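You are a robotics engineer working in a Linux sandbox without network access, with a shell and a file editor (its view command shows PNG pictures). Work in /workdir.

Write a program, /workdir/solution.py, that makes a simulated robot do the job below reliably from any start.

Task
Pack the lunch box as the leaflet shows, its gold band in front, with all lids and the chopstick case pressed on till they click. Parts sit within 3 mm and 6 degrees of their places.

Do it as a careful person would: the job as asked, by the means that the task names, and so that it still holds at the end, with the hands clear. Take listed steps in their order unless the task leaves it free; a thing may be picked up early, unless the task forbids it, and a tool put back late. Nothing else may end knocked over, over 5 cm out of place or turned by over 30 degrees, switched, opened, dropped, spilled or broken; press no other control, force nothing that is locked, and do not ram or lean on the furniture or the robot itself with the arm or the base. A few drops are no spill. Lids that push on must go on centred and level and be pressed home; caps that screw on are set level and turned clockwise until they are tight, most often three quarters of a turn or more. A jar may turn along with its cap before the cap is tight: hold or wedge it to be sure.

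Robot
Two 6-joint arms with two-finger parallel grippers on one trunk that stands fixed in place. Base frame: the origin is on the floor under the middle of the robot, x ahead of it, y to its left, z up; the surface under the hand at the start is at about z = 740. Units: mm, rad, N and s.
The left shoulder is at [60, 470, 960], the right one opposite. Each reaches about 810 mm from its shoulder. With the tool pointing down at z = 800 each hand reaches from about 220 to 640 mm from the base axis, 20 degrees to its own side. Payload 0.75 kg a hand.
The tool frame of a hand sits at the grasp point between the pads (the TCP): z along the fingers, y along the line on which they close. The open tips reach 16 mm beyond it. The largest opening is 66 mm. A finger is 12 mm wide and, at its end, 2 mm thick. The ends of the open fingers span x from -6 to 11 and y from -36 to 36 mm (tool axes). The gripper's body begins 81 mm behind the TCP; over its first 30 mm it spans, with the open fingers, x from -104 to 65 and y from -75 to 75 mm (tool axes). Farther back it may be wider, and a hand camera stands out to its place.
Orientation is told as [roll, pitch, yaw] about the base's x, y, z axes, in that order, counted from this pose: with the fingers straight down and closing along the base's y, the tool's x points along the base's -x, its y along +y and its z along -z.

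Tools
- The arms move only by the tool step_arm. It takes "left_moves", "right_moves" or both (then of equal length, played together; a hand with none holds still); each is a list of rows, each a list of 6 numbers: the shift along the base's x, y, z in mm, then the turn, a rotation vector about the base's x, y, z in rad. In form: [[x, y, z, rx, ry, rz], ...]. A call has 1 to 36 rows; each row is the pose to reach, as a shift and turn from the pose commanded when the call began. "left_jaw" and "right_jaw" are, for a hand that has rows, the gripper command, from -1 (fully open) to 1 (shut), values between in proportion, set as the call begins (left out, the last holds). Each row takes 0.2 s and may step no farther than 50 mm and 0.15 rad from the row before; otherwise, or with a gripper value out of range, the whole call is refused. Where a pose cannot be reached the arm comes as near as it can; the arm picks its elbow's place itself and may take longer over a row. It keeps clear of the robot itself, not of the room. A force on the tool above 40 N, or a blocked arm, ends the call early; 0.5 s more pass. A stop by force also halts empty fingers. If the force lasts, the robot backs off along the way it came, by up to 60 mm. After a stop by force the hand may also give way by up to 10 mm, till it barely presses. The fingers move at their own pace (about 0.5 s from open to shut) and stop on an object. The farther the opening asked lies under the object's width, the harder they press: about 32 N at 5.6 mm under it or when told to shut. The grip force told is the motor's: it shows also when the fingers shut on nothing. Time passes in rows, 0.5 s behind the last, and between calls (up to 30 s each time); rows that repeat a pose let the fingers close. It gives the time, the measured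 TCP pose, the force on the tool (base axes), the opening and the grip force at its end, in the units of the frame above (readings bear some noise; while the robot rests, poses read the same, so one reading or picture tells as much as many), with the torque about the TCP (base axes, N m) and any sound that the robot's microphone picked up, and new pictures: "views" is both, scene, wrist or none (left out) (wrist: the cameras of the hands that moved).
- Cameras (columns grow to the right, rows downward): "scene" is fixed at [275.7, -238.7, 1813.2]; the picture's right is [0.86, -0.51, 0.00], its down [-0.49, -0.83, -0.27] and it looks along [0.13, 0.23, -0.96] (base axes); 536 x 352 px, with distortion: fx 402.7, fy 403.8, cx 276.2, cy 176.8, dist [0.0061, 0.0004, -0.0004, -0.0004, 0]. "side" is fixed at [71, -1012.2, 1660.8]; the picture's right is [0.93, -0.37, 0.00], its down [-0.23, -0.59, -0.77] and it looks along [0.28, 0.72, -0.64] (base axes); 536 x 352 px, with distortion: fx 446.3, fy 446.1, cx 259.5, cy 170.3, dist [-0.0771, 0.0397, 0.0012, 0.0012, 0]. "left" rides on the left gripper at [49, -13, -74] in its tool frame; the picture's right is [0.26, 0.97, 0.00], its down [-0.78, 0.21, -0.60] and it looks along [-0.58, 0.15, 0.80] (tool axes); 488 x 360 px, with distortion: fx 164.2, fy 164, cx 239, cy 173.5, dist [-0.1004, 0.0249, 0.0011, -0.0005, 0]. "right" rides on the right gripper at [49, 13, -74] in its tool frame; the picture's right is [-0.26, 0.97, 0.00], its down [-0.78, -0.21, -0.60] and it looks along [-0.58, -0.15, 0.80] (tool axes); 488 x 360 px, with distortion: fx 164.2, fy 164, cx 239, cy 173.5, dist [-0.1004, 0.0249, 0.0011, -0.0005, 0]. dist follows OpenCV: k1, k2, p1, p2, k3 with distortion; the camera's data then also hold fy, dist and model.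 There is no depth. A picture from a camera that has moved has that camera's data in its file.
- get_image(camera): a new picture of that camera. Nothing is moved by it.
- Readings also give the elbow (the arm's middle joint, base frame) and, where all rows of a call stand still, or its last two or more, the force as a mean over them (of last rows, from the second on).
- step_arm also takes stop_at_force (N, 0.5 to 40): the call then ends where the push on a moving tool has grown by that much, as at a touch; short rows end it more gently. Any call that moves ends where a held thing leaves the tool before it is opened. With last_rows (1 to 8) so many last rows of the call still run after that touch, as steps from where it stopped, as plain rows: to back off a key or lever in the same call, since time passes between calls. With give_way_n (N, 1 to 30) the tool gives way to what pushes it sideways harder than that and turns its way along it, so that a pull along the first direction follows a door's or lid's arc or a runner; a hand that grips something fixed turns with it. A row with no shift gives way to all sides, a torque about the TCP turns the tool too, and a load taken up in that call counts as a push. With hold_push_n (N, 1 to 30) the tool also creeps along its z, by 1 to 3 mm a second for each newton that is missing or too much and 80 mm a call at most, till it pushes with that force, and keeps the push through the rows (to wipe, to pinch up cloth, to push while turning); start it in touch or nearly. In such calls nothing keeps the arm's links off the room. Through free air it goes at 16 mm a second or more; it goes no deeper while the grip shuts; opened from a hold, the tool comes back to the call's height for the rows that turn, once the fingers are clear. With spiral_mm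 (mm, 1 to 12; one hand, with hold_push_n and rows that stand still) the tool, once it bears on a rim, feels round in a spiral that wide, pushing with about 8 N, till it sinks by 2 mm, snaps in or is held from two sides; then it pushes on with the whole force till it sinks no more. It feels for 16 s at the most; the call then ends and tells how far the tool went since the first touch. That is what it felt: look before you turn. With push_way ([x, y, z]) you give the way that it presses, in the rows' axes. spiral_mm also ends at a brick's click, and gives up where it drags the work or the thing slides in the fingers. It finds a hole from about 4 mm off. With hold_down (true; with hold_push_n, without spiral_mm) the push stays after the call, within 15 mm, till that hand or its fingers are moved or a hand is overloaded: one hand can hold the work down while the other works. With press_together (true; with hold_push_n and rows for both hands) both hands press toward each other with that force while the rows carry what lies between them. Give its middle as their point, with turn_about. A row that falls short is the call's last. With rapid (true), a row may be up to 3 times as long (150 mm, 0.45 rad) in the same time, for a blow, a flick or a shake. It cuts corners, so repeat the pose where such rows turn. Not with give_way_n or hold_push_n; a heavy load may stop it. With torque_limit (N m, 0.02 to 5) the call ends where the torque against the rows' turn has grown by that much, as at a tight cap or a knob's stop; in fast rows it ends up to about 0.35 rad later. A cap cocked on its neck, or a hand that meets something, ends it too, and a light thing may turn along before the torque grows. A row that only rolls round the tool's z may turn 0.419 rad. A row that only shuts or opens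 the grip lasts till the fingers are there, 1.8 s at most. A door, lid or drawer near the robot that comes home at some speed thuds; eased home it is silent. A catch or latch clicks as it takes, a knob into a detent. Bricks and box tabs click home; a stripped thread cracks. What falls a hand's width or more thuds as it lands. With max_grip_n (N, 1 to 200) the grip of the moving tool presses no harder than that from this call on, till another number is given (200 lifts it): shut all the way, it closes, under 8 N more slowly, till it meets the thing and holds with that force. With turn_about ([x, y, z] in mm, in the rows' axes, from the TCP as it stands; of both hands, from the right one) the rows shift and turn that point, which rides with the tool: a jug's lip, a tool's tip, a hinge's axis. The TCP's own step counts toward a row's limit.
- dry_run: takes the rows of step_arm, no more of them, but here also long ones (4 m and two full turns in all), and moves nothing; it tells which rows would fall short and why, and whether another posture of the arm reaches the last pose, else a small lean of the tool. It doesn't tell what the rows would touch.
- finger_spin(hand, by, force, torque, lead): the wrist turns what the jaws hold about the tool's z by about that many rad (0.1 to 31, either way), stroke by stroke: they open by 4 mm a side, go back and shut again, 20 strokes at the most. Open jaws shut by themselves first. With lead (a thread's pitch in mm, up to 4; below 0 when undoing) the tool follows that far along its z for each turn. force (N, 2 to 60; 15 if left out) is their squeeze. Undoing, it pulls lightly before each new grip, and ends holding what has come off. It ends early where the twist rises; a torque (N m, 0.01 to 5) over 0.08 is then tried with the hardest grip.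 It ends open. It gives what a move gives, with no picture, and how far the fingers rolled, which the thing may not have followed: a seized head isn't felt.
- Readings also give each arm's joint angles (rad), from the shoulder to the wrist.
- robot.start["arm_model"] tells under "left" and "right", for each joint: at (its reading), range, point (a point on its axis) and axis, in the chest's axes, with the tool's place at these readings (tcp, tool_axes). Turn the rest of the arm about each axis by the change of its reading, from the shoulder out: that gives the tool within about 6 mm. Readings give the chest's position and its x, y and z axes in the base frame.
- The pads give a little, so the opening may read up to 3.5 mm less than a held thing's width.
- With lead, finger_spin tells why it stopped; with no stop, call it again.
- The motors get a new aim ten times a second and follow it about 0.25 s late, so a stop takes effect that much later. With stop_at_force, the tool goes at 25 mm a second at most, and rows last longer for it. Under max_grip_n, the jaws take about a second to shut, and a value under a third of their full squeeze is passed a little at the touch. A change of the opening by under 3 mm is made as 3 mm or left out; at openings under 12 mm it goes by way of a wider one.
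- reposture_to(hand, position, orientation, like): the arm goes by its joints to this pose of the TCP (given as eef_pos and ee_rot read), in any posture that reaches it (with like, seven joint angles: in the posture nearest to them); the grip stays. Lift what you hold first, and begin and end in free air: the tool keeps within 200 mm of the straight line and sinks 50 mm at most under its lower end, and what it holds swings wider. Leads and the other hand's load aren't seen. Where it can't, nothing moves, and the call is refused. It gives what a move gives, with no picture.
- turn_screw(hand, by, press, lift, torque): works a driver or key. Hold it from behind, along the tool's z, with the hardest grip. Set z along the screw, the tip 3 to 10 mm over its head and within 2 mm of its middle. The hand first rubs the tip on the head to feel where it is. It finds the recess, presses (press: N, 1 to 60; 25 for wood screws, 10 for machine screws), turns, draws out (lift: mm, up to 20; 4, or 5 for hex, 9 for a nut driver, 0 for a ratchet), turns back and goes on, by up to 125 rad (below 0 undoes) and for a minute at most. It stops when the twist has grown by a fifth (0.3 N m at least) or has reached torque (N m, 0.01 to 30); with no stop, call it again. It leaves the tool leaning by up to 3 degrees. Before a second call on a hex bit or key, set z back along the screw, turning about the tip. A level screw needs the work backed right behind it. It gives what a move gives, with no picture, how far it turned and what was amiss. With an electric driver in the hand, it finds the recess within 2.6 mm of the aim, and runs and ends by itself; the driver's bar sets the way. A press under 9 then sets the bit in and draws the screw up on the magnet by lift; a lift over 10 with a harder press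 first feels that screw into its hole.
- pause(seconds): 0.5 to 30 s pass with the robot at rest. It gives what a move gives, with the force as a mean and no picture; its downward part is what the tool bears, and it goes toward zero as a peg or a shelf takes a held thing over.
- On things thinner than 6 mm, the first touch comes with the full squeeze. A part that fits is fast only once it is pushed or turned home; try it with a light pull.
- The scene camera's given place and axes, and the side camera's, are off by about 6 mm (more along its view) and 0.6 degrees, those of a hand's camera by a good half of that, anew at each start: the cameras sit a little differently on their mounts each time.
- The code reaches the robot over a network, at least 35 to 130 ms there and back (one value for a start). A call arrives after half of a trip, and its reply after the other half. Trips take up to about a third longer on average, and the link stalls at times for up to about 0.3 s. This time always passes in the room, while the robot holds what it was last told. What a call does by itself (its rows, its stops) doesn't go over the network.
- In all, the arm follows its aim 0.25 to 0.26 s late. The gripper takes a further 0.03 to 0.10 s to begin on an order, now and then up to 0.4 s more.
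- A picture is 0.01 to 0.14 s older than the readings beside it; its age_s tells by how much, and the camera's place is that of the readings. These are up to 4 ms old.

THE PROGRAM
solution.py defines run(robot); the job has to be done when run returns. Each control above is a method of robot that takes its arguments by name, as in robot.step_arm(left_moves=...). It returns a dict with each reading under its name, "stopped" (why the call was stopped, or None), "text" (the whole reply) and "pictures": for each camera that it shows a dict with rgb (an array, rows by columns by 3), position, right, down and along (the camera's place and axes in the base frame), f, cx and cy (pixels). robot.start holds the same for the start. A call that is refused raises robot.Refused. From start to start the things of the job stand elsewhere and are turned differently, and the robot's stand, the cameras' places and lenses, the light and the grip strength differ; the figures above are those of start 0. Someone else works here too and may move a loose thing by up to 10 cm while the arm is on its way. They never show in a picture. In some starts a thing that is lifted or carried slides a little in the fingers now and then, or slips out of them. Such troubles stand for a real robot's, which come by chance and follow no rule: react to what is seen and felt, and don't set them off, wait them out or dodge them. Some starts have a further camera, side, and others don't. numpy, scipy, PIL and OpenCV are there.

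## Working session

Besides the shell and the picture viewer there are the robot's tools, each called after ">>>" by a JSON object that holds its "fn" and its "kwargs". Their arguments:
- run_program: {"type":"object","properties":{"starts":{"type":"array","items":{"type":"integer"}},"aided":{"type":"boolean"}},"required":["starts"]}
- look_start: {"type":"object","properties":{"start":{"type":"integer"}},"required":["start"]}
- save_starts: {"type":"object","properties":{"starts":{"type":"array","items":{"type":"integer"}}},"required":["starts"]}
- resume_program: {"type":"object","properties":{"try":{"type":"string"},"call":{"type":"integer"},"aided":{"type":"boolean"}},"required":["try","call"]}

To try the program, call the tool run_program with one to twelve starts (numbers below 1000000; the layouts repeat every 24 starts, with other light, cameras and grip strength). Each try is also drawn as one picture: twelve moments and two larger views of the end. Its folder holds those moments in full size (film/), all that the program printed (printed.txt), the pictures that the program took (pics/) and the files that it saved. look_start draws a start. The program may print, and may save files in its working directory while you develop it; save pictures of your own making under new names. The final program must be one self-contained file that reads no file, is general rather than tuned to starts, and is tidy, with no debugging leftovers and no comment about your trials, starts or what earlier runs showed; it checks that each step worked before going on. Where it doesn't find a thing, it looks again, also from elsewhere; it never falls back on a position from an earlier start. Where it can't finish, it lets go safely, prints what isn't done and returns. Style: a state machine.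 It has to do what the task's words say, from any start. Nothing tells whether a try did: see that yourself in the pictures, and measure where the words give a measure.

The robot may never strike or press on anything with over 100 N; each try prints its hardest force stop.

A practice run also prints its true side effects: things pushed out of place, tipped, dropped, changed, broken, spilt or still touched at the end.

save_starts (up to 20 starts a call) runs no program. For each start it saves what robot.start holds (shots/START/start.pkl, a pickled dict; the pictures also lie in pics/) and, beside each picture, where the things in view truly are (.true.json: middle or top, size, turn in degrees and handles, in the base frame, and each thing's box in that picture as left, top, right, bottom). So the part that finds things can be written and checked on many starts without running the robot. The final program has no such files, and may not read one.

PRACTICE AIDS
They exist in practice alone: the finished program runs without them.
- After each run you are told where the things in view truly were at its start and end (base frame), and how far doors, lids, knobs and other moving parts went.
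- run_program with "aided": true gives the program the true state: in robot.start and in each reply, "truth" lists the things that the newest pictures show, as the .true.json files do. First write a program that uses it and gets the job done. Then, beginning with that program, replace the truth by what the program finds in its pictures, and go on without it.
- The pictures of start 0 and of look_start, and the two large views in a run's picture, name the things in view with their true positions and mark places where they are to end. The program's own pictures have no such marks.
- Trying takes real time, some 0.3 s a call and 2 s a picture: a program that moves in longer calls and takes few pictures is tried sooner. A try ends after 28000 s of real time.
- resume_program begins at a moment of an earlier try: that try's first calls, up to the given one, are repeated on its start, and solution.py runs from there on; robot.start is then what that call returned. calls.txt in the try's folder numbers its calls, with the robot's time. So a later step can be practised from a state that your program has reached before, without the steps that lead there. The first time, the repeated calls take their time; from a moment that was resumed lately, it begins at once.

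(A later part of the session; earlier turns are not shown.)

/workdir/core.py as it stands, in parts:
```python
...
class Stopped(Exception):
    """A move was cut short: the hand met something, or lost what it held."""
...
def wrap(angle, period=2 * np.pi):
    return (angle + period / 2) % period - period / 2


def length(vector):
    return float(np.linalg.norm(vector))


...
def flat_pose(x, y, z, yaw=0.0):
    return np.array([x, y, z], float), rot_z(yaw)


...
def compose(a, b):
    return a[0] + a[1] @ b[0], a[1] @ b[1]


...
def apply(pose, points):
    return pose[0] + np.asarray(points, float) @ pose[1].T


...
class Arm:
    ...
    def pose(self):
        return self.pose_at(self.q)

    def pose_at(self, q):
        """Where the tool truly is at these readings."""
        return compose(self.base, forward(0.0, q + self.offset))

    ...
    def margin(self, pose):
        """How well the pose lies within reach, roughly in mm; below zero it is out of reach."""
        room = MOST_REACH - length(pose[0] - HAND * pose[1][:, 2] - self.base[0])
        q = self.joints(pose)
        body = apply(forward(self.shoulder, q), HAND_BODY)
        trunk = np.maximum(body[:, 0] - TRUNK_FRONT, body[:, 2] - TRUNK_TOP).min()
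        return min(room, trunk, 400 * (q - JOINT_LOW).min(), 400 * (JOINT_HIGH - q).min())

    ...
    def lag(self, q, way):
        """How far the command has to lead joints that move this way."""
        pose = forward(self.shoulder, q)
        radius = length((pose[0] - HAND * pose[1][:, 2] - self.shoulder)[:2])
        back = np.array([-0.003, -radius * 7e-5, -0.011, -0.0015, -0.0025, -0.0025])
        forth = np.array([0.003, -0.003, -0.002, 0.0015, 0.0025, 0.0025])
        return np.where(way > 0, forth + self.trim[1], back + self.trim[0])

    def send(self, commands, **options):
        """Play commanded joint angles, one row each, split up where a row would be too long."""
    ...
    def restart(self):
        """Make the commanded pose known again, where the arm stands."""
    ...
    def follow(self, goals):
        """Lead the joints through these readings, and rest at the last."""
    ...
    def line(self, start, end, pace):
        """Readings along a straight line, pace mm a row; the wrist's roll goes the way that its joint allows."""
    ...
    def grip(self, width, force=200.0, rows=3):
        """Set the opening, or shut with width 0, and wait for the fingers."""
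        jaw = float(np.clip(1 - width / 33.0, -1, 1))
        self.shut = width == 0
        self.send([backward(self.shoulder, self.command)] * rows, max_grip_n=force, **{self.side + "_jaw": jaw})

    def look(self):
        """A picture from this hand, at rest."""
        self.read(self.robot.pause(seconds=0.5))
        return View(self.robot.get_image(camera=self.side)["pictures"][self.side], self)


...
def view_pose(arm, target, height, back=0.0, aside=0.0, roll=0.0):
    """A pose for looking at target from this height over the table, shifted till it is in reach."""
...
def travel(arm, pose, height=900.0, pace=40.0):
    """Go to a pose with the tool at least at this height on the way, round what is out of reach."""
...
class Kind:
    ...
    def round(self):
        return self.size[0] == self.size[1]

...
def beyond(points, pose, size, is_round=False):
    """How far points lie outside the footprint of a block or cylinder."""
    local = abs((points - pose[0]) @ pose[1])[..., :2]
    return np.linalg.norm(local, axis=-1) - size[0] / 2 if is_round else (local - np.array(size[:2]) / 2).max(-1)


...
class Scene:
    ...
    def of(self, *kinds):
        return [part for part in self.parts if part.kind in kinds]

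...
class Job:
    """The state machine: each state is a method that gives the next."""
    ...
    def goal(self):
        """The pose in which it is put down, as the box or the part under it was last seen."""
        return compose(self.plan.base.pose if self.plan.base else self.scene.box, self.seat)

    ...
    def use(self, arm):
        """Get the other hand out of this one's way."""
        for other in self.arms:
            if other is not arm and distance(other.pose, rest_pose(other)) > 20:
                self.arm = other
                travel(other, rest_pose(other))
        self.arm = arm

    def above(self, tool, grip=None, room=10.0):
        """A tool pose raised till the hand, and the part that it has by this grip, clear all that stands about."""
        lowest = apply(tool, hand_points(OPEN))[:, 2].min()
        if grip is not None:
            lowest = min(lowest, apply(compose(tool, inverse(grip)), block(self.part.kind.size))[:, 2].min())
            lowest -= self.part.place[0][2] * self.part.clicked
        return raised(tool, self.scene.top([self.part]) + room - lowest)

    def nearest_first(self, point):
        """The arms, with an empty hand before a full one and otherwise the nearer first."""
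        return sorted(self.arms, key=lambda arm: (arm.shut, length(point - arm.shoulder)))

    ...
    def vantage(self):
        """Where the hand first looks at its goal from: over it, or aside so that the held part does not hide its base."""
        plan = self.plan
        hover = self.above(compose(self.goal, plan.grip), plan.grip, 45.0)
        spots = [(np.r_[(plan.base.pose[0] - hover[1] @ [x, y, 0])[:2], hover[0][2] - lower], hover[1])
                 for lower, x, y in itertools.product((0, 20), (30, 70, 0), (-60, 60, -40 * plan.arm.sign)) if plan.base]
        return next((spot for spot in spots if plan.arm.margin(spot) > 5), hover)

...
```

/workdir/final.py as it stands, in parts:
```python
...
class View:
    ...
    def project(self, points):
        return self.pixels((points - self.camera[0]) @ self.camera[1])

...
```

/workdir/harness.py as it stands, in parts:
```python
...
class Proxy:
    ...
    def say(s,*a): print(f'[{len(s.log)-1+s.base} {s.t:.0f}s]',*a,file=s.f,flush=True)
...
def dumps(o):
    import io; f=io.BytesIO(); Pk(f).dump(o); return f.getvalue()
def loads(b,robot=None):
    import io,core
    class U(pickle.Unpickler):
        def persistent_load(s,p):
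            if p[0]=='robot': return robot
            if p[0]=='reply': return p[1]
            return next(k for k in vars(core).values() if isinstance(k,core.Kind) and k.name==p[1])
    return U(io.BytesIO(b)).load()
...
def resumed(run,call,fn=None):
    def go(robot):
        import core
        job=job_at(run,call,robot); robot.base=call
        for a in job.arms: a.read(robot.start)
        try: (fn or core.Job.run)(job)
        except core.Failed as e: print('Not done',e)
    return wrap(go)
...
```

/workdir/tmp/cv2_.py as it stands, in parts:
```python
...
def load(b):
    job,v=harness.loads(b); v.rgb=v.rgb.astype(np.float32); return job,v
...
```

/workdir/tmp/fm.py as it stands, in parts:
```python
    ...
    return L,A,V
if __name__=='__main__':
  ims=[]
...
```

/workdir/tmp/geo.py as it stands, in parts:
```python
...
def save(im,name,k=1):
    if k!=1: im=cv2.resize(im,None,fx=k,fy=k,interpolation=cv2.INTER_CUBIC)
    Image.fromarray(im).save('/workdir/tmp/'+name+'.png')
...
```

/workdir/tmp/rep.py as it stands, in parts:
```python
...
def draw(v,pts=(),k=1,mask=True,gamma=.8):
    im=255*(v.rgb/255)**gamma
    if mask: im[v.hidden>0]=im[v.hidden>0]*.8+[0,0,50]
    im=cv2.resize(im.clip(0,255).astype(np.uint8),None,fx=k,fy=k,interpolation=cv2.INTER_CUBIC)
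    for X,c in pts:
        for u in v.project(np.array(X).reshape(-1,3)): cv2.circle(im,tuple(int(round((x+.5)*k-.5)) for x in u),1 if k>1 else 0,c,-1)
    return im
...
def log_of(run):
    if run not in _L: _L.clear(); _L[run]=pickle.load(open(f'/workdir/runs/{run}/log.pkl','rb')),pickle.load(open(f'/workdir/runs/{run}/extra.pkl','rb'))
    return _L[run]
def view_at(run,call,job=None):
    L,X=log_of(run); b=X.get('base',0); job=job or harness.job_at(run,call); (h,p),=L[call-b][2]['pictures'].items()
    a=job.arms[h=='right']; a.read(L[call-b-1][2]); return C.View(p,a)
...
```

```bash
cd /workdir/runs; sed -n '/^\[28[0-9] /p;/^\[29[0-9] /p;/^\[3[01][0-9] /p;/^\[32[0-5] /p;/^\[34[0-9] /p;/^\[35[0-6] /p;/^\[41[0-9] /p;/^\[42[0-3] /p;/^\[4[4-6][0-9] /p' 036_start101/dbg.txt | cut -c1-150; cat ../tmp/t2.py
```

```text
[284 520s] box left [ 0.2  1.7 -0.1 -0.1] 0.91 67 100.9
[284 520s] part long divider left [-0.4 -1.9  0.1  0.5] 0.99 140
[284 520s] box left [ 0.5 -0.1  0.5  0.2] 0.94 81 55.0
[284 520s] part long divider left [-1.3  0.2  0.  -0.3] 0.98 177
[284 520s] spots long divider [2.  0.6] [1.9 0.5]
[284 520s] PLACED long divider [1.9 0.6 0. ] 179.9 False None
[284 520s] STATE next_step long divider
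[284 520s] STATE approach short divider
[284 520s]   short False 340.9043300490882 1.4996008335307915
[284 520s] plan left 5.8 [30.  0. 35.] 15.0 True
[287 526s] part short divider left [-0.5  0.4 -0.2  0.3] 0.94 131
[290 531s] part short divider left [-1.7  0.  -0.2  0.3] 0.86 107
[290 531s] STATE take short divider
[293 534s] part short divider left [-0.4  0.6 -0.2 -0. ] 0.87 104
[296 540s]   nudge [-1.  -0.4 -0.2] 0.8 3.1
[297 540s]   nudge [0.6 0.1 0.1] 0.0 1.8
[298 543s] gripped 2.4 30.1 [-0.6  0.1 -0.1 -0.3  0.1 -0.1]
[300 546s] STATE carry short divider
[303 553s]   fits [(0.84, 36), (0.84, 36)]
[303 553s] held [ 0.9  0.3 -0.3  0.2 -1.3  0. ] (0.84, 36) 2.4
[303 553s] box left [-0.1 -0.7  0.4 -0. ] 0.94 31 0.0
[307 559s]   fits [(0.88, 37), (0.88, 37)]
[307 559s] held [0.1 0.1 0.5 0.1 0.4 0. ] (0.88, 37) 2.4
[307 559s] box left [0.  0.4 0.5 0.1] 0.92 23 0.0
[309 563s] over [-0.4 -0.4 -0.2  0.   0.1 -0.6]
[309 563s] STATE slot_in short divider
[315 575s]   nudge [ 8.  -0.7 -0.3] 4.7 -3.2
[316 576s]   nudge [ 4.   1.1 -0.2] 11.0 -3.7
[317 577s]   nudge [ 1.4 -0.5 -0.3] 11.1 -3.4
[318 578s]   nudge [0.4 0.8 0.6] 9.5 -2.0
[319 581s]   nudge [-0.3  1.3 -0.5] 3.5 -2.7
[320 582s]   nudge [-0.9  1.4  0. ] 4.0 -3.1
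[321 583s]   nudge [ 0.4 -1.2  0.1] 3.3 -4.4
[322 584s]   nudge [0.1 0.6 0. ] 7.6 -3.4
[325 592s]   fits [(0.66, 29), (0.82, 37)]
[325 592s] held [-2.1 -0.7 -1.7 -0.4  4.2 -0. ] (0.82, 37) 2.4
[325 592s] down [ 3.2 -6.  41.2 -2.2 -5.8 -0.3] 17.9
[325 592s] STATE try_again short divider
[341 631s] over [ 0.1  0.9 -0.4  0.2 -0.   0.5]
[341 631s] STATE slot_in short divider
[346 641s]   nudge [-9.4  0.9 -0.7] 0.5 2.5
[347 642s]   nudge [-7.1  0.4 -0.7] -1.0 2.0
[348 643s]   nudge [-3.7 -0.7 -0.3] -3.6 1.7
[349 644s]   nudge [-3.5 -0.7 -0.5] -3.4 1.7
[350 647s]   nudge [-1.9 -5.1 -0.6] -7.0 0.0
[351 648s]   nudge [-1.6 -2.8 -0.3] -7.2 1.4
[352 648s]   nudge [-1.   0.6 -0.1] -7.8 1.9
[353 649s]   nudge [-1.   0.5 -0.1] -9.4 1.6
[356 658s]   fits [(0.89, 39), (0.89, 39)]
[356 658s] held [-0.3  0.  -0.6 -0.1  0.3  0.1] (0.89, 39) 2.4
[356 658s] down [-1.2 -4.6 37.2 -2.6  0.9  1.2] 3.3
[356 658s] STATE try_again short divider
[410 757s] over [-0.9  0.5 -2.6  0.3  0.1 -0.3]
[410 757s] STATE slot_in short divider
[415 767s]   nudge [ 6.2 -1.3 -0.3] 1.8 -1.2
[416 768s]   nudge [ 1.9  0.1 -0.3] 7.8 -2.3
[417 769s]   nudge [ 1.2 -0.3 -0.2] 5.8 -1.4
[418 770s]   nudge [ 1.  -0.3 -0.2] 5.8 -3.4
[419 772s]   nudge [-0.3  2.  -0.1] 2.5 -2.9
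[420 774s]   nudge [-0.5  0.1 -0.2] 4.8 -1.9
[423 782s]   fits [(0.58, 18), (0.73, 22)]
[423 782s] held [-4.2  0.1  8.6  0.1 13.9 -0. ] (0.73, 22) 2.4
[423 782s] STATE recover short divider
[423 782s] STATE try_again short divider
[443 829s]   nudge [-7.2  2.3 -0.2] 3.7 2.9
[444 830s]   nudge [-3.9 -0.8 -0.5] -0.3 0.3
[445 830s]   nudge [-0.9  0.5 -0.4] -0.7 1.8
[446 832s]   nudge [-0.9  0.4 -0.4] -0.9 3.0
[447 834s]   nudge [ 0.6 -2.7 -0.1] -2.4 0.2
[448 835s]   nudge [ 0.8 -0.2  0.4] -4.1 1.2
[451 843s]   fits [(0.73, 22), (0.73, 22)]
[451 843s] held [-0.1 -0.   0.2  0.   0.2  0. ] (0.73, 22) 2.4
[452 844s]   sink 4.0 [ 0.3  0.3 -1.1] [0.1, -0.9, 4.0] 2.4
[453 845s]   sink 8.0 [-0.2  1.6 -7.4] [-4.5, 15.8, 0.7] 2.4
[454 846s]   sink 12.0 [ -0.2   1.6 -14.6] [2.3, -6.7, 0.9] 2.4
[455 847s]   sink 16.0 [  0.1   0.9 -15.7] [1.2, -1.1, 2.2] 2.4
[456 848s]   sink 20.0 [  0.    0.8 -18.9] [0.9, -4.0, 2.7] 2.4
[457 849s]   sink 24.0 [  0.3   0.4 -20.8] [0.8, -1.8, 3.0] 2.4
[458 850s]   sink 28.0 [ -0.5   1.3 -27.3] [-3.0, 8.3, 2.3] 2.4
[459 851s]   sink 32.0 [ -0.5   0.8 -31.9] [4.1, -13.3, 7.7] 2.4
[460 852s]   sink 36.0 [ -0.4   0.3 -31.8] [1.2, -4.1, 10.2] 2.4
[460 852s] down [-2.5 -2.   1.6 -1.2 -0.3 -0.3] 10.2
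[465 860s] STATE inspect short divider
from rep import *
run=sys.argv[1]; L,X=log_of(run); last=None
for c in range(int(sys.argv[2]),int(sys.argv[3])):
    T=L[c][2].get('truth',[]); q=[(t['centre'],t['yaw'],t['tilt']) for t in T if t['name']==sys.argv[4]]
    if q and q!=last: print(c,L[c][0],q,L[c][2].get('heard','')); last=q
```

```bash
cd /workdir/runs; for d in 03[1-46]_*; do echo "$d $(grep -A60 'STATE slot_in' $d/dbg.txt | awk '/STATE slot_in/{n=$5; on=1} on&&/ down \[/{sub(/.*down /,""); printf "%s%s ", substr(n,1,1), $0; on=0} on&&/STATE recover/{printf "%s-PIVOT ", substr(n,1,1); on=0}')"; done | cut -c1-250
```

```text
031_start13 l[-0.1  1.2  0.9 -2.2 -0.1 -0.4] 13.3 s[-2.   0.2  2.  -0.6  0.5  0.2] 12.8 
031_start14 
031_start15 l[ 1.   1.2  0.1  0.4 -1.3  0.4] 4.7 s[-0.3 -1.7  0.8 -0.9 -0.5 -0.2] 11.7 
031_start16 
032_start14 l[-0.6  0.9  0.6 -1.7  0.  -0.4] 13.2 s[-2.6 -0.   1.2 -0.7  0.8 -0.1] 16.2 
032_start16 l[-0.1  1.5  3.1 -0.1 -0.3  0.5] 9.1 s[ 0.4  2.6  2.2  0.6 -1.1 -0.1] 15.1 
032_start19 
032_start20 l[ 0.8  1.7  0.4 -0.4 -0.6  0.6] 5.6 s[-1.8  0.7  0.7 -0.6  1.1 -0.2] 11.6 
033_start19 l[ 0.5  2.5 -1.1  1.1 -0.5  0.1] 4.8 s[-2.   0.7  1.5 -0.5 -0.3 -0.2] 10.5 
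033_start21 l[ 0.8  0.7  1.  -1.4 -0.8  0.2] 9.5 s[-1.1 -0.5  0.7 -0.8  1.8  0. ] 5.8 
033_start22 l[ 0.7  2.6  0.5 -0.8 -0.2  0.1] 8.0 s[-2.5 -0.3 -0.7 -0.3  0.2 -0.5] 5.9 
033_start23 l[ 0.9  2.2  1.8 -0.6 -0.6  0.3] 7.0 s-PIVOT s[-2.5 -0.3  1.6  0.3  1.5 -0.3] 3.4 
033_start24 l[-0.2  1.6  0.4 -0.4 -0.   0.4] 5.8 s[-1.3 -1.4  1.4 -1.2  1.5  0.1] 11.7 
034_start27 l[-0.5  1.6  1.3 -0.2 -0.5 -0. ] 3.5 s[-1.3 -1.   1.5 -1.4  1.4  0.7] 14.0 
034_start32 l[ 0.6 -0.4  1.  -1.8 -0.3 -0.5] 10.9 s[-2.   0.6  1.4 -0.4  1.6  0.3] 12.3 
034_start35 l[ 0.1  2.1 -0.6  0.5 -0.1  0. ] 3.3 s[-1.1 -1.9  0.8 -1.5  1.1  0.1] 14.3 
034_start38 
034_start57 l[-1.6  4.1  0.8  1.5  0.2 -1. ] 10.8 s[-2.9 -0.2  2.1 -0.7  1.5  0.3] 12.4 
034_start82 l[-1.   3.9 -0.7  1.1  0.3  0.5] 7.6 s[-5.3  3.6  4.   0.8  5.2  0.2] 4.1 
036_start100 l[ 0.5  0.6  0.5 -1.8 -0.5 -0. ] 12.0 s[-3.  -0.4  1.7 -0.6  0.8 -0. ] 11.3 
036_start101 l[ 1.4  1.7  4.6 -0.3 -0.7  0.4] 10.8 s[ 3.2 -6.  41.2 -2.2 -5.8 -0.3] 17.9 s[-1.2 -4.6 37.2 -2.6  0.9  1.2] 3.3 s-PIVOT s[-2.5 -2.   1.6 -1.2 -0.3 -0.3] 10.2 
036_start102 l[ 1.5  2.4  0.4 -0.1 -0.8  0.4] 6.3 s-PIVOT s[-1.6 -0.4  0.4 -0.2  0.4 -0.4] 7.5 
036_start103 l[-0.4  1.7 -0.   0.  -0.4 -0.3] 12.2 s[-1.5  0.2  1.  -0.7  2.3 -0.3] 10.2 
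036_start104 l[ 0.2  2.3 -0.1 -0.  -0.5  0. ] 13.6 s[-1.5 -1.3  1.2 -0.7  2.1 -0.1] 11.2 
036_start105 l[-1.2  1.5  0.4 -0.5  0.2 -0.1] 10.0 s[-2.6 -1.1  2.1 -1.   2.2  0.1] 13.4 
036_start106 l[ 1.3  0.9  0.2 -0.7 -1.   0.7] 14.1 s[-2.3  3.   1.8  0.7  3.1 -0.5] 3.9 
036_start107 l[ 0.7  1.2 -0.4  0.3 -0.4  0.1] 6.7 s[-3.4  0.3  1.6 -1.   2.3  0. ] 12.6 
```

```bash
cd /workdir; cat >> harness.py <<'E'
TRUE={'croquette':'small croquette','rice roll':'rice roll slice','box lid':'lunch box lid'}
def dropping(p=1.0,kinds=None,skip=True):
    "practice only: open the hand once for each part somewhere on its way, to try the recovery"
    import core as C
    rng=np.random.default_rng(); done=set(); old=C.Job.carry
    def carry(self):
        part,plan,arm=self.part,self.plan,self.plan.arm
        key=self.scene.parts.index(part)
        if key in done or plan.base is part or not plan.final or (kinds and part.kind.name not in kinds): return old(self)
        done.add(key)
        if rng.random()>p: return old(self)
        hover=self.vantage(); share=rng.random()
        path=arm.line(arm.pose,hover,25); n=int(share*len(path))
        if min(arm.margin(arm.pose_at(q)) for q in path)<0: return old(self)
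        if n: arm.follow(path[:n])
        at=arm.pose[0]
        try:
            rows=[q+arm.lag(q,arm.way) for q in (path[n:]+path[-1:]*3)[:3]]
            arm.send(rows,**{arm.side+'_jaw':float(np.clip(1-(arm.width+6)/33,-1,1))})
        except C.Stopped: pass
        arm.restart(); arm.grip(C.OPEN); self.robot.pause(seconds=2)
        T=self.robot.get_image(camera='scene')['truth']+self.robot.get_image(camera=arm.side)['truth']
        T=[t for t in T if t['name']==TRUE.get(part.kind.name,part.kind.name)]
        others=[o for o in self.scene.of(part.kind) if o is not part]
        T=[t for t in T if not any(C.length(o.pose[0][:2]-t['centre'][:2])<12 for o in others)]
        t=T[0] if T else None
        say('DROP',part.kind.name,round(share,2),at,'box',round(float(C.beyond(at,self.scene.box,C.BOX))),'->',t and (t['centre'],t['yaw'],t['tilt'],round(float(C.beyond(np.array(t['centre']),self.scene.box,C.BOX)))))
        self.stops=0
        if skip and (t is None or t['tilt']>8):
            self.taken=False; part.packed=True; part.flaw='skipped'; part.pose=C.flat_pose(*(t['centre'][:2] if t else (700,700)),744)
            if part.kind is C.CUP:
                l=next(o for o in self.scene.parts if o.base is part); l.packed=True; l.flaw='skipped'
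            return self.next_step
        raise C.Stopped('dropped')
    C.Job.carry=carry
E
cat > solution.py <<'E'
import sys; sys.path.insert(0,'/workdir')
import core, harness
harness.dropping(1.0,('croquette','chicken bite','rice roll','kimchi cup','cup lid','chopstick case','box lid'))
run=harness.wrap(core.run)
E
python - <<'E'
import pickle
L=pickle.load(open('/workdir/runs/036_start100/log.pkl','rb'))
e=[e for e in L if e[0]=='get_image'][5]; print(e[2].keys(), e[2]['truth'][3])
E
```

```text
dict_keys(['stopped', 'text', 'taken', 'truth', 'pictures']) {'name': 'small croquette', 'centre': [346.0, 319.0, 757.0], 'size': [45.0, 43.0, 26.0], 'yaw': -87.0, 'tilt': 0, 'foot_top_z': [744.0, 770.0]}
```

>>> {"fn": "run_program", "kwargs": {"starts": [108,109,110,111], "aided": true}}

```text
start 108: the program ran to its end; ended at 1128 s after 642 calls; force stops 0; side effects: none; picture: runs/037_start108/film.png
truly, at the start (base frame, mm): lunch box middle [514.0, -85.0, 767.0], turned -90.0 degrees; long divider middle [669.0, 180.0, 767.0], turned -90.0 degrees; short divider middle [621.0, 180.0, 767.0], turned -90.0 degrees; small croquette middle [379.0, 234.0, 757.0], turned -83.0 degrees; small croquette middle [458.0, 243.0, 757.0], turned -83.0 degrees; chicken bite middle [388.0, 165.0, 760.0], turned -83.0 degrees; chicken bite middle [467.0, 175.0, 760.0], turned -83.0 degrees; rice roll slice middle [396.0, 99.0, 755.0], turned -83.0 degrees; rice roll slice middle [476.0, 108.0, 755.0], turned -83.0 degrees; kimchi cup middle [375.0, -31.0, 754.0], turned 129.0 degrees; kimchi cup middle [344.0, -315.0, 754.0], turned -126.0 degrees; cup lid middle [373.0, -124.0, 745.0], turned -89.0 degrees; cup lid middle [347.0, -214.0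, 745.0], turned -73.0 degrees; lunch box lid middle [564.0, -347.0, 757.0], turned -94.0 degrees; chopstick case middle [431.0, -370.0, 749.0], turned -93.0 degrees; steel food tray middle [428.0, 171.0, 745.0], turned -83.0 degrees
truly, at the end (base frame, mm): lunch box middle [374.0, -75.0, 767.0], turned -91.0 degrees; long divider middle [374.0, -76.0, 767.0], turned -91.0 degrees; short divider middle [374.0, -75.0, 767.0], turned -1.0 degrees; small croquette middle [391.0, 250.0, 756.0], turned 82.0 degrees; small croquette middle [417.0, -46.0, 757.0], turned -91.0 degrees; chicken bite middle [388.0, 164.0, 760.0], turned -83.0 degrees; chicken bite middle [377.0, -74.0, 806.0], turned -93.0 degrees; rice roll slice middle [396.0, 99.0, 755.0], turned -83.0 degrees; rice roll slice middle [476.0, 108.0, 755.0], turned -83.0 degrees; kimchi cup middle [502.0, -427.0, 765.0], turned 69.0 degrees; kimchi cup middle [344.0, -315.0, 754.0], turned -126.0 degrees; cup lid middle [504.0, -372.0, 756.0], turned -89.0 degrees; cup lid middle [508.0, -312.0, 756.0], turned -88.0 degrees; lunch box lid middle [564.0, -347.0, 757.0], turned -94.0 degrees; chopstick case middle [431.0, -370.0, 749.0], turned -93.0 degrees; pizza box left lid wing middle [413.0, -627.0, 741.0], turned to 0.0 degrees (shut 90.0, open 0.0)
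truly, parts that move: pizza box left lid wing turns from 90 (shut) to 0 (open) degrees: 0 at the start, 0 to 0 on the way, 0 at the end; pizza box lid flap turns from 90 (shut) to 0 (open) degrees: 0 at the start, 0 to 0 on the way, 0 at the end
Giving up: the chicken bite is not found again.
Not done: the croquette skipped.
Not done: the chicken bite is not packed.
Not done: the chicken bite is not packed.
Not done: the rice roll is not packed.
Not done: the rice roll is not packed.
Not done: the kimchi cup is not packed.
Not done: the kimchi cup is not packed.
Not done: the cup lid is not packed.
Not done: the cup lid is not packed.
Not done: the box lid is not packed.
Not done: the chopstick case is not packed.

start 109: the program ran to its end; ended at 1894 s after 1142 calls; force stops 0; side effects: none; picture: runs/037_start109/film.png
truly, at the start (base frame, mm): lunch box middle [470.0, 73.0, 767.0], turned -83.0 degrees; long divider middle [564.0, 338.0, 767.0], turned -87.0 degrees; short divider middle [516.0, 336.0, 767.0], turned -87.0 degrees; small croquette middle [308.0, 409.0, 757.0], turned -101.0 degrees; small croquette middle [387.0, 393.0, 757.0], turned -101.0 degrees; chicken bite middle [295.0, 341.0, 760.0], turned -101.0 degrees; chicken bite middle [373.0, 325.0, 760.0], turned -101.0 degrees; rice roll slice middle [282.0, 275.0, 755.0], turned -101.0 degrees; rice roll slice middle [360.0, 260.0, 755.0], turned -101.0 degrees; kimchi cup middle [313.0, 103.0, 754.0], turned 123.0 degrees; kimchi cup middle [226.0, 52.0, 754.0], turned 98.0 degrees; cup lid middle [315.0, 21.0, 745.0], turned -104.0 degrees; cup lid middle [254.0, -90.0, 745.0], turned -86.0 degrees; lunch box lid middle [485.0, -224.0, 757.0], turned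 83.0 degrees; chopstick case middle [283.0, -248.0, 749.0], turned -124.0 degrees; steel food tray middle [334.0, 334.0, 745.0], turned -101.0 degrees
truly, at the end (base frame, mm): lunch box middle [296.0, 31.0, 767.0], turned -91.0 degrees; long divider middle [296.0, 32.0, 767.0], turned -91.0 degrees; short divider middle [296.0, 31.0, 767.0], turned -1.0 degrees; small croquette middle [364.0, 323.0, 756.0], turned -107.0 degrees; small croquette middle [406.0, 402.0, 756.0], turned 52.0 degrees; chicken bite middle [311.0, 251.0, 763.0], turned -103.0 degrees; chicken bite middle [329.0, -27.0, 764.0], turned -104.0 degrees; rice roll slice middle [254.0, 116.0, 755.0], turned -90.0 degrees; rice roll slice middle [253.0, 64.0, 755.0], turned -92.0 degrees; kimchi cup middle [317.0, 3.0, 758.0], turned 134.0 degrees; kimchi cup middle [253.0, -49.0, 758.0], turned -152.0 degrees; cup lid middle [244.0, 9.0, 803.0], turned -111.0 degrees; cup lid middle [366.0, -48.0, 768.0], turned -173.0 degrees; lunch box lid middle [296.0, 31.0, 804.0], turned 89.0 degrees; chopstick case middle [345.0, -69.0, 807.0], turned -93.0 degrees; pizza box left lid wing middle [312.0, -477.0, 741.0], turned to 0.0 degrees (shut 90.0, open 0.0)
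truly, parts that move: pizza box left lid wing turns from 90 (shut) to 0 (open) degrees: 0 at the start, 0 to 0 on the way, 0 at the end; pizza box lid flap turns from 90 (shut) to 0 (open) degrees: 0 at the start, 0 to 0 on the way, 0 at the end
Not done: the croquette skipped.
Not done: the croquette skipped.
Not done: the chicken bite skipped.
Not done: the kimchi cup skipped.
Not done: the cup lid skipped.
Not done: the cup lid skipped.
Not done: the chopstick case skipped.

start 110: the program ran to its end; ended at 808 s after 461 calls; force stops 0; side effects: none; picture: runs/037_start110/film.png
truly, at the start (base frame, mm): lunch box middle [436.0, 22.0, 767.0], turned -86.0 degrees; long divider middle [538.0, 286.0, 767.0], turned -86.0 degrees; short divider middle [490.0, 283.0, 767.0], turned -86.0 degrees; small croquette middle [316.0, 353.0, 757.0], turned -98.0 degrees; small croquette middle [395.0, 341.0, 757.0], turned -98.0 degrees; chicken bite middle [307.0, 284.0, 760.0], turned -98.0 degrees; chicken bite middle [386.0, 272.0, 760.0], turned -98.0 degrees; rice roll slice middle [297.0, 218.0, 755.0], turned -98.0 degrees; rice roll slice middle [376.0, 206.0, 755.0], turned -98.0 degrees; kimchi cup middle [288.0, 125.0, 754.0], turned 90.0 degrees; kimchi cup middle [224.0, 97.0, 754.0], turned -167.0 degrees; cup lid middle [274.0, 20.0, 745.0], turned -71.0 degrees; cup lid middle [287.0, -108.0, 745.0], turned 94.0 degrees; lunch box lid middle [545.0, -258.0, 757.0], turned -94.0 degrees; chopstick case middle [412.0, -278.0, 749.0], turned -94.0 degrees; steel food tray middle [346.0, 279.0, 745.0], turned -98.0 degrees
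truly, at the end (base frame, mm): lunch box middle [302.0, 32.0, 767.0], turned -88.0 degrees; long divider middle [302.0, 32.0, 767.0], turned -88.0 degrees; short divider middle [301.0, 32.0, 767.0], turned 2.0 degrees; small croquette middle [360.0, 238.0, 762.0], turned -156.0 degrees; small croquette middle [356.0, 295.0, 765.0], turned -99.0 degrees; chicken bite middle [306.0, 285.0, 760.0], turned -98.0 degrees; chicken bite middle [386.0, 271.0, 760.0], turned -99.0 degrees; rice roll slice middle [297.0, 218.0, 755.0], turned -98.0 degrees; rice roll slice middle [377.0, 206.0, 755.0], turned -99.0 degrees; kimchi cup middle [491.0, -224.0, 765.0], turned 44.0 degrees; kimchi cup middle [484.0, -339.0, 765.0], turned -107.0 degrees; cup lid middle [493.0, -168.0, 756.0], turned -40.0 degrees; cup lid middle [487.0, -284.0, 756.0], turned 124.0 degrees; lunch box lid middle [545.0, -258.0, 757.0], turned -94.0 degrees; chopstick case middle [412.0, -278.0, 749.0], turned -94.0 degrees; pizza box left lid wing middle [312.0, -527.0, 741.0], turned to 0.0 degrees (shut 90.0, open 0.0)
truly, parts that move: pizza box left lid wing turns from 90 (shut) to 0 (open) degrees: 0 at the start, 0 to 0 on the way, 0 at the end; pizza box lid flap turns from 90 (shut) to 0 (open) degrees: 0 at the start, 0 to 0 on the way, 0 at the end
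Giving up: no hand can bring the chicken bite to its place.
Not done: the croquette skipped.
Not done: the croquette skipped.
Not done: the chicken bite is not packed.
Not done: the chicken bite is not packed.
Not done: the rice roll is not packed.
Not done: the rice roll is not packed.
Not done: the kimchi cup is not packed.
Not done: the kimchi cup is not packed.
Not done: the cup lid is not packed.
Not done: the cup lid is not packed.
Not done: the box lid is not packed.
Not done: the chopstick case is not packed.

start 111: the program ran to its end; ended at 1293 s after 709 calls; force stops 0; side effects: none; picture: runs/037_start111/film.png
truly, at the start (base frame, mm): lunch box middle [448.0, -80.0, 767.0], turned -90.0 degrees; long divider middle [535.0, 184.0, 767.0], turned -87.0 degrees; short divider middle [487.0, 182.0, 767.0], turned -87.0 degrees; small croquette middle [300.0, 230.0, 757.0], turned -88.0 degrees; small croquette middle [380.0, 232.0, 757.0], turned -88.0 degrees; chicken bite middle [303.0, 161.0, 760.0], turned -88.0 degrees; chicken bite middle [383.0, 163.0, 760.0], turned -88.0 degrees; rice roll slice middle [306.0, 94.0, 755.0], turned -88.0 degrees; rice roll slice middle [386.0, 96.0, 755.0], turned -88.0 degrees; kimchi cup middle [247.0, -334.0, 754.0], turned 101.0 degrees; kimchi cup middle [278.0, -19.0, 754.0], turned 65.0 degrees; cup lid middle [251.0, -126.0, 745.0], turned -111.0 degrees; cup lid middle [252.0, -227.0, 745.0], turned -58.0 degrees; lunch box lid middle [475.0, -363.0, 757.0], turned -88.0 degrees; chopstick case middle [337.0, -357.0, 749.0], turned -90.0 degrees; steel food tray middle [343.0, 163.0, 745.0], turned -88.0 degrees
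truly, at the end (base frame, mm): lunch box middle [304.0, -76.0, 767.0], turned -89.0 degrees; long divider middle [347.0, -146.0, 799.0], turned -102.0 degrees; short divider middle [347.0, -145.0, 800.0], turned 21.0 degrees; small croquette middle [343.0, -44.0, 757.0], turned -87.0 degrees; small croquette middle [349.0, -7.0, 759.0], turned 89.0 degrees; chicken bite middle [360.0, -161.0, 760.0], turned -124.0 degrees; chicken bite middle [383.0, 164.0, 760.0], turned -88.0 degrees; rice roll slice middle [306.0, 94.0, 755.0], turned -88.0 degrees; rice roll slice middle [386.0, 97.0, 755.0], turned -88.0 degrees; kimchi cup middle [247.0, -334.0, 754.0], turned 101.0 degrees; kimchi cup middle [417.0, -336.0, 765.0], turned 79.0 degrees; cup lid middle [415.0, -279.0, 756.0], turned -65.0 degrees; cup lid middle [420.0, -451.0, 756.0], turned -59.0 degrees; lunch box lid middle [475.0, -363.0, 757.0], turned -88.0 degrees; chopstick case middle [337.0, -365.0, 749.0], turned -90.0 degrees; pizza box lid flap middle [408.0, -530.0, 741.0], turned to 0.0 degrees (shut 90.0, open 0.0)
truly, parts that move: pizza box lid flap turns from 90 (shut) to 0 (open) degrees: 0 at the start, 0 to 0 on the way, 0 at the end
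Giving up: the chicken bite is not found again.
Not done: the croquette skipped.
Not done: the chicken bite is 9.5 mm and 0 degrees off its place.
Not done: the chicken bite is not packed.
Not done: the rice roll is not packed.
Not done: the rice roll is not packed.
Not done: the kimchi cup is not packed.
Not done: the kimchi cup is not packed.
Not done: the cup lid is not packed.
Not done: the cup lid is not packed.
Not done: the box lid is not packed.
Not done: the chopstick case is not packed.
```

```bash
cd /workdir/runs; grep -H "DROP\|FAILED\|STOPPED.*force" 037_*/dbg.txt | cut -c1-200
```

```text
037_start108/dbg.txt:[395 709s] DROP croquette 0.9 [425.6   7.6 854.6] box -32 -> ([424.0, 4.0, 757.0], -90.0, 0, -36)
037_start108/dbg.txt:[510 890s] DROP croquette 0.25 [387.3 191.5 834.1] box 150 -> ([391.0, 250.0, 756.0], 82.0, 159, 209)
037_start108/dbg.txt:[566 985s] DROP chicken bite 0.6 [380.6 -67.7 850.7] box -83 -> ([377.0, -74.0, 806.0], -93.0, 0, -86)
037_start108/dbg.txt:[640 1123s] FAILED the chicken bite is not found again
037_start109/dbg.txt:[436 778s] DROP croquette 0.24 [373.6 321.8 836.5] box 175 -> ([406.0, 402.0, 756.0], 52.0, 160, 256)
037_start109/dbg.txt:[466 825s] DROP croquette 0.26 [314.1 334.3 835.5] box 187 -> ([348.0, 325.0, 763.0], -109.0, 136, 178)
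037_start109/dbg.txt:[527 922s] DROP chicken bite 0.06 [305.7 385.5 831.7] box 238 -> ([308.0, 385.0, 760.0], -96.0, 0, 238)
037_start109/dbg.txt:[637 1101s] DROP chicken bite 0.33 [304.4 242.5 839.8] box 94 -> ([311.0, 251.0, 763.0], -103.0, 15, 103)
037_start109/dbg.txt:[665 1144s] DROP rice roll 0.06 [358.9 257.6 834.5] box 110 -> ([359.0, 259.0, 755.0], -101.0, 0, 111)
037_start109/dbg.txt:[794 1346s] DROP rice roll 0.0 [305.9 405.6 834.4] box 259 -> ([308.0, 409.0, 755.0], -100.0, 0, 262)
037_start109/dbg.txt:[899 1531s] DROP kimchi cup 0.61 [327.6 -47.2 855. ] box -34 -> ([321.0, -45.0, 783.0], 133.0, 22, -36)
037_start109/dbg.txt:[923 1565s] DROP kimchi cup 0.15 [ 401.5 -279.2  838.4] box 198 -> ([396.0, -284.0, 765.0], 135.0, 0, 203)
037_start109/dbg.txt:[996 1676s] DROP cup lid 0.71 [348.5 -73.8 841.3] box -6 -> ([354.0, -70.0, 792.0], 0.0, 56, -10)
037_start109/dbg.txt:[1030 1735s] DROP box lid 0.09 [ 463.  -201.7  835.5] box 121 -> ([465.0, -203.0, 757.0], 83.0, 0, 122)
037_start109/dbg.txt:[1140 1888s] DROP chopstick case 0.7 [316.5 -61.5 877.5] box -20 -> ([345.0, -69.0, 807.0], -93.0, 90, -13)
037_start110/dbg.txt:[430 755s] DROP croquette 0.27 [377.7 272.5 837.4] box 124 -> ([356.0, 295.0, 765.0], -99.0, 45, 147)
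037_start110/dbg.txt:[459 799s] DROP croquette 0.44 [320.2 259.3 840.7] box 112 -> ([360.0, 238.0, 762.0], -156.0, 134, 90)
037_start110/dbg.txt:[459 799s] FAILED no hand can bring the chicken bite to its place
037_start111/dbg.txt:[389 708s] DROP croquette 0.15 [296.8 213.1 830.5] box 167 -> ([303.0, 210.0, 757.0], -88.0, 0, 164)
037_start111/dbg.txt:[469 842s] DROP croquette 0.98 [341.9  33.9 860.5] box -12 -> ([348.0, -5.0, 759.0], 89.0, 148, -36)
037_start111/dbg.txt:[527 942s] DROP chicken bite 0.35 [277.3 -23.6 836.3] box -66 -> ([282.0, -32.0, 760.0], -99.0, 0, -71)
037_start111/dbg.txt:[707 1288s] FAILED the chicken bite is not found again
```

```bash
cd /workdir
cat >> harness.py <<'E'
def truth_of(job,part,arm):
    import core as C
    T=job.robot.get_image(camera='scene')['truth']+job.robot.get_image(camera=arm.side)['truth']
    T=[t for t in T if t['name']==TRUE.get(part.kind.name,part.kind.name)]
    others=[o for o in job.scene.of(part.kind) if o is not part]
    if others and len({tuple(t['centre']) for t in T})>1:
        d=lambda t: C.length(C.apply(others[0].pose,others[0].kind.size[2]/2*C.UP)-t['centre'])
        return max(T,key=d)
    T=[t for t in T if not any(C.length(o.pose[0][:2]-t['centre'][:2])<12 for o in others)]
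    return T[0] if T else None
def let_fall(job,rng,low=0.1):
    "practice only: carry the held part some way toward its place and open the hand"
    import core as C
    part,plan,arm=job.part,job.plan,job.plan.arm
    place=C.compose(job.scene.box,(part.base or part).place) if part.kind is C.CUP_LID and plan.final else job.goal
    hover=job.above((place[0]+job.goal[1]@plan.grip[0],job.goal[1]@plan.grip[1]),plan.grip,35.0); share=rng.uniform(low,1)
    path=arm.line(arm.pose,hover,25); n=int(share*len(path))
    if n: arm.follow(path[:n])
    try:
        rows=[q+arm.lag(q,arm.way) for q in (path[n:]+path[-1:]*3)[:3]]
        arm.send(rows,**{arm.side+'_jaw':float(np.clip(1-(arm.width+6)/33,-1,1))})
    except C.Stopped: pass
    arm.restart(); arm.grip(C.OPEN); job.robot.pause(seconds=2)
    return share
def collect(which):
    def f(job):
        import core as C
        rng=np.random.default_rng(); extra['falls']=[]
        for i in which:
            part=job.part=job.scene.parts[i]; state=job.approach
            try:
                for _ in range(8):
                    if state.__name__=='carry': break
                    if state.__name__=='next_step': state=job.approach
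                    state=state()
                else: continue
                arm=job.plan.arm; share=let_fall(job,rng); job.taken=False; at=arm.pose[0]
                t=truth_of(job,part,arm); say('DROP',part.kind.name,round(share,2),t)
                if t is None: continue
                c=np.array(t['centre']); a=job.nearest_first(c)[0]; job.use(a); calls=[]
                for h,back,aside in ((260,30,0),(170,0,0),(170,110,0),(170,30,110),(170,-70,0),(170,30,-110)):
                    k=1.5 if max(part.kind.size)>100 else 1
                    pose=C.view_pose(a,c,h*k,back*k,aside*k); up=job.above(pose,room=30.0)
                    C.travel(a,max(pose,up,key=lambda p:p[0][2])); a.look(); calls.append(len(job.robot.log)-1+job.robot.base)
                extra['falls'].append(dict(i=i,truth=t,calls=calls,at=at,job=dumps(job)))
                part.pose=C.flat_pose(*(c-part.kind.size[2]/2*C.UP),np.radians(t['yaw']))
            except (C.Failed,C.Stopped) as e:
                say('SKIP',part.kind.name,e); job.taken=False
                for a in job.arms: a.restart(); a.grip(C.OPEN)
    return f
E
cd runs; for d in 036_*; do echo $d $(grep "STATE approach long\|STATE approach croq" $d/dbg.txt | awk '!s[$5]++{print $1,$5}'); done
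cd ..; cat > solution.py <<'E'
import sys; sys.path.insert(0,'/workdir')
import core, harness
c=[c for c,n,b in __import__('pickle').load(open('/workdir/runs/036_start103/extra.pkl','rb'))['states']]
E
cat > tmp/rs.sh <<'E'
#!/bin/sh
# rs.sh RUN CALL [python expr for f]
cat > /workdir/solution.py <<P
import sys; sys.path.insert(0,'/workdir')
import core, harness
run=harness.resumed('$1',$2${3:+,$3})
P
E
chmod +x tmp/rs.sh
```

```text
036_start100 [245 long [359 croquette
036_start101 [226 long [470 croquette
036_start102 [249 long [396 croquette
036_start103 [272 long [381 croquette
036_start104 [280 long [406 croquette
036_start105 [218 long [330 croquette
036_start106 [298 long [416 croquette
036_start107 [260 long [378 croquette
```

```bash
cd /workdir; tmp/rs.sh 036_start105 330 "harness.collect(range(2,14))"
```

```text
(no output)
```

>>> {"fn": "resume_program", "kwargs": {"try": "036_start105", "call": 330, "aided": true}}

```text
start 105: the program ran to its end; ended at 1252 s after 472 calls; force stops 0; side effects: none; picture: runs/038_start105/film.png
truly, at the start (base frame, mm): lunch box middle [448.0, 20.0, 767.0], turned -90.0 degrees; long divider middle [515.0, 282.0, 767.0], turned -82.0 degrees; short divider middle [468.0, 276.0, 767.0], turned -82.0 degrees; small croquette middle [269.0, 342.0, 757.0], turned -83.0 degrees; small croquette middle [349.0, 352.0, 757.0], turned -83.0 degrees; chicken bite middle [279.0, 274.0, 760.0], turned -83.0 degrees; chicken bite middle [358.0, 284.0, 760.0], turned -83.0 degrees; rice roll slice middle [287.0, 207.0, 755.0], turned -83.0 degrees; rice roll slice middle [367.0, 217.0, 755.0], turned -83.0 degrees; kimchi cup middle [592.0, 98.0, 754.0], turned 165.0 degrees; kimchi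 cup middle [233.0, -200.0, 754.0], turned 63.0 degrees; cup lid middle [282.0, -30.0, 745.0], turned 63.0 degrees; cup lid middle [298.0, -124.0, 745.0], turned 149.0 degrees; lunch box lid middle [487.0, -251.0, 757.0], turned -88.0 degrees; chopstick case middle [317.0, -275.0, 749.0], turned -77.0 degrees; divider holder middle [491.0, 279.0, 747.0], turned -82.0 degrees
truly, at the end (base frame, mm): lunch box middle [297.0, 25.0, 767.0], turned -91.0 degrees; long divider middle [297.0, 25.0, 767.0], turned -91.0 degrees; short divider middle [297.0, 24.0, 767.0], turned -1.0 degrees; small croquette middle [284.0, 346.0, 756.0], turned 71.0 degrees; small croquette middle [341.0, 83.0, 756.0], turned 59.0 degrees; chicken bite middle [334.0, -27.0, 756.0], turned 97.0 degrees; chicken bite middle [347.0, 136.0, 810.0], turned -87.0 degrees; rice roll slice middle [287.0, 207.0, 755.0], turned -83.0 degrees; rice roll slice middle [297.0, 115.0, 804.0], turned -88.0 degrees; kimchi cup middle [476.0, 89.0, 754.0], turned 154.0 degrees; kimchi cup middle [252.0, -25.0, 758.0], turned 145.0 degrees; cup lid middle [395.0, -243.0, 745.0], turned -20.0 degrees; cup lid middle [261.0, -54.0, 766.0], turned -134.0 degrees; lunch box lid middle [457.0, -213.0, 760.0], turned -88.0 degrees; chopstick case middle [407.0, -242.0, 763.0], turned -85.0 degrees; steel food tray middle [318.0, 280.0, 745.0], turned -83.0 degrees
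truly, parts that move: pizza box left lid wing turns from 90 (shut) to 0 (open) degrees: 0 at the start, 0 to 0 on the way, 0 at the end; pizza box lid flap turns from 90 (shut) to 0 (open) degrees: 0 at the start, 0 to 0 on the way, 0 at the end
```

```bash
cd /workdir/tmp; grep "DROP\|SKIP\|Error" ../runs/038_start105/dbg.txt | cut -c1-250; cat > fl.py <<'E'
from rep import *
def falls(run):
    L,X=log_of(run)
    for F in X['falls']:
        job=harness.loads(F['job']); yield F,job,[view_at(run,c,job) for c in F['calls']]
def crop(v,c,r=45,k=2,pts=()):
    im=draw(v,pts,k,mask=False); u=(v.project(np.array(c,float)[None])[0]*k).astype(int); R=r*k
    im=cv2.copyMakeBorder(im,R,R,R,R,cv2.BORDER_CONSTANT); u=np.clip(u,0,[488*k,360*k])
    return im[u[1]:u[1]+2*R,u[0]:u[0]+2*R].copy()
if __name__=='__main__':
    rows=[]; sel=[int(a) for a in sys.argv[2:]]
    for F,job,V in falls(sys.argv[1]):
        if sel and F['i'] not in sel: continue
        r=np.hstack([crop(v,F['truth']['centre'],40,2) for v in V]); cv2.putText(r,f"{F['i']} t{F['truth']['tilt']}",(2,14),0,.5,(255,255,0)); rows.append(r)
    save(np.vstack(rows),'a')
E
python fl.py 038_start105 2 3 4 5 6 7 8 9 10 11
```

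```text
[358 616s] DROP croquette 0.82 {'name': 'small croquette', 'centre': [341.0, 83.0, 756.0], 'size': [45.0, 43.0, 26.0], 'yaw': 59.0, 'tilt': 159, 'foot_top_z': [734.0, 778.0]}
[401 675s] DROP croquette 0.23 {'name': 'small croquette', 'centre': [284.0, 346.0, 756.0], 'size': [45.0, 43.0, 26.0], 'yaw': 71.0, 'tilt': 160, 'foot_top_z': [736.0, 775.0]}
[444 737s] DROP chicken bite 0.45 {'name': 'chicken bite', 'centre': [347.0, 136.0, 810.0], 'size': [41.0, 41.0, 32.0], 'yaw': -87.0, 'tilt': 0, 'foot_top_z': [794.0, 826.0]}
[487 799s] DROP chicken bite 0.93 {'name': 'chicken bite', 'centre': [334.0, -27.0, 756.0], 'size': [41.0, 41.0, 32.0], 'yaw': 97.0, 'tilt': 160, 'foot_top_z': [733.0, 779.0]}
[532 871s] DROP rice roll 0.74 {'name': 'rice roll slice', 'centre': [297.0, 115.0, 804.0], 'size': [44.0, 44.0, 23.0], 'yaw': -88.0, 'tilt': 6, 'foot_top_z': [790.0, 817.0]}
[550 895s] SKIP rice roll no hand can bring the rice roll to its place
[578 943s] DROP kimchi cup 0.94 {'name': 'kimchi cup', 'centre': [252.0, -25.0, 758.0], 'size': [41.0, 41.0, 28.0], 'yaw': 145.0, 'tilt': 0, 'foot_top_z': [744.0, 772.0]}
[620 1000s] DROP kimchi cup 0.22 {'name': 'kimchi cup', 'centre': [476.0, 89.0, 754.0], 'size': [41.0, 41.0, 28.0], 'yaw': 154.0, 'tilt': 0, 'foot_top_z': [740.0, 768.0]}
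[661 1054s] DROP cup lid 0.31 {'name': 'cup lid', 'centre': [387.0, -252.0, 753.0], 'size': [47.0, 47.0, 10.0], 'yaw': -22.0, 'tilt': 20, 'foot_top_z': [737.0, 769.0]}
[701 1112s] DROP cup lid 0.99 {'name': 'cup lid', 'centre': [261.0, -54.0, 766.0], 'size': [47.0, 47.0, 10.0], 'yaw': -134.0, 'tilt': 121, 'foot_top_z': [735.0, 798.0]}
[741 1169s] DROP box lid 0.18 {'name': 'lunch box lid', 'centre': [457.0, -213.0, 760.0], 'size': [236.0, 181.0, 35.0], 'yaw': -88.0, 'tilt': 1, 'foot_top_z': [740.0, 779.0]}
[784 1227s] DROP chopstick case 0.58 {'name': 'chopstick case', 'centre': [407.0, -242.0, 763.0], 'size': [190.0, 18.0, 18.0], 'yaw': -85.0, 'tilt': 1, 'foot_top_z': [754.0, 773.0]}
```

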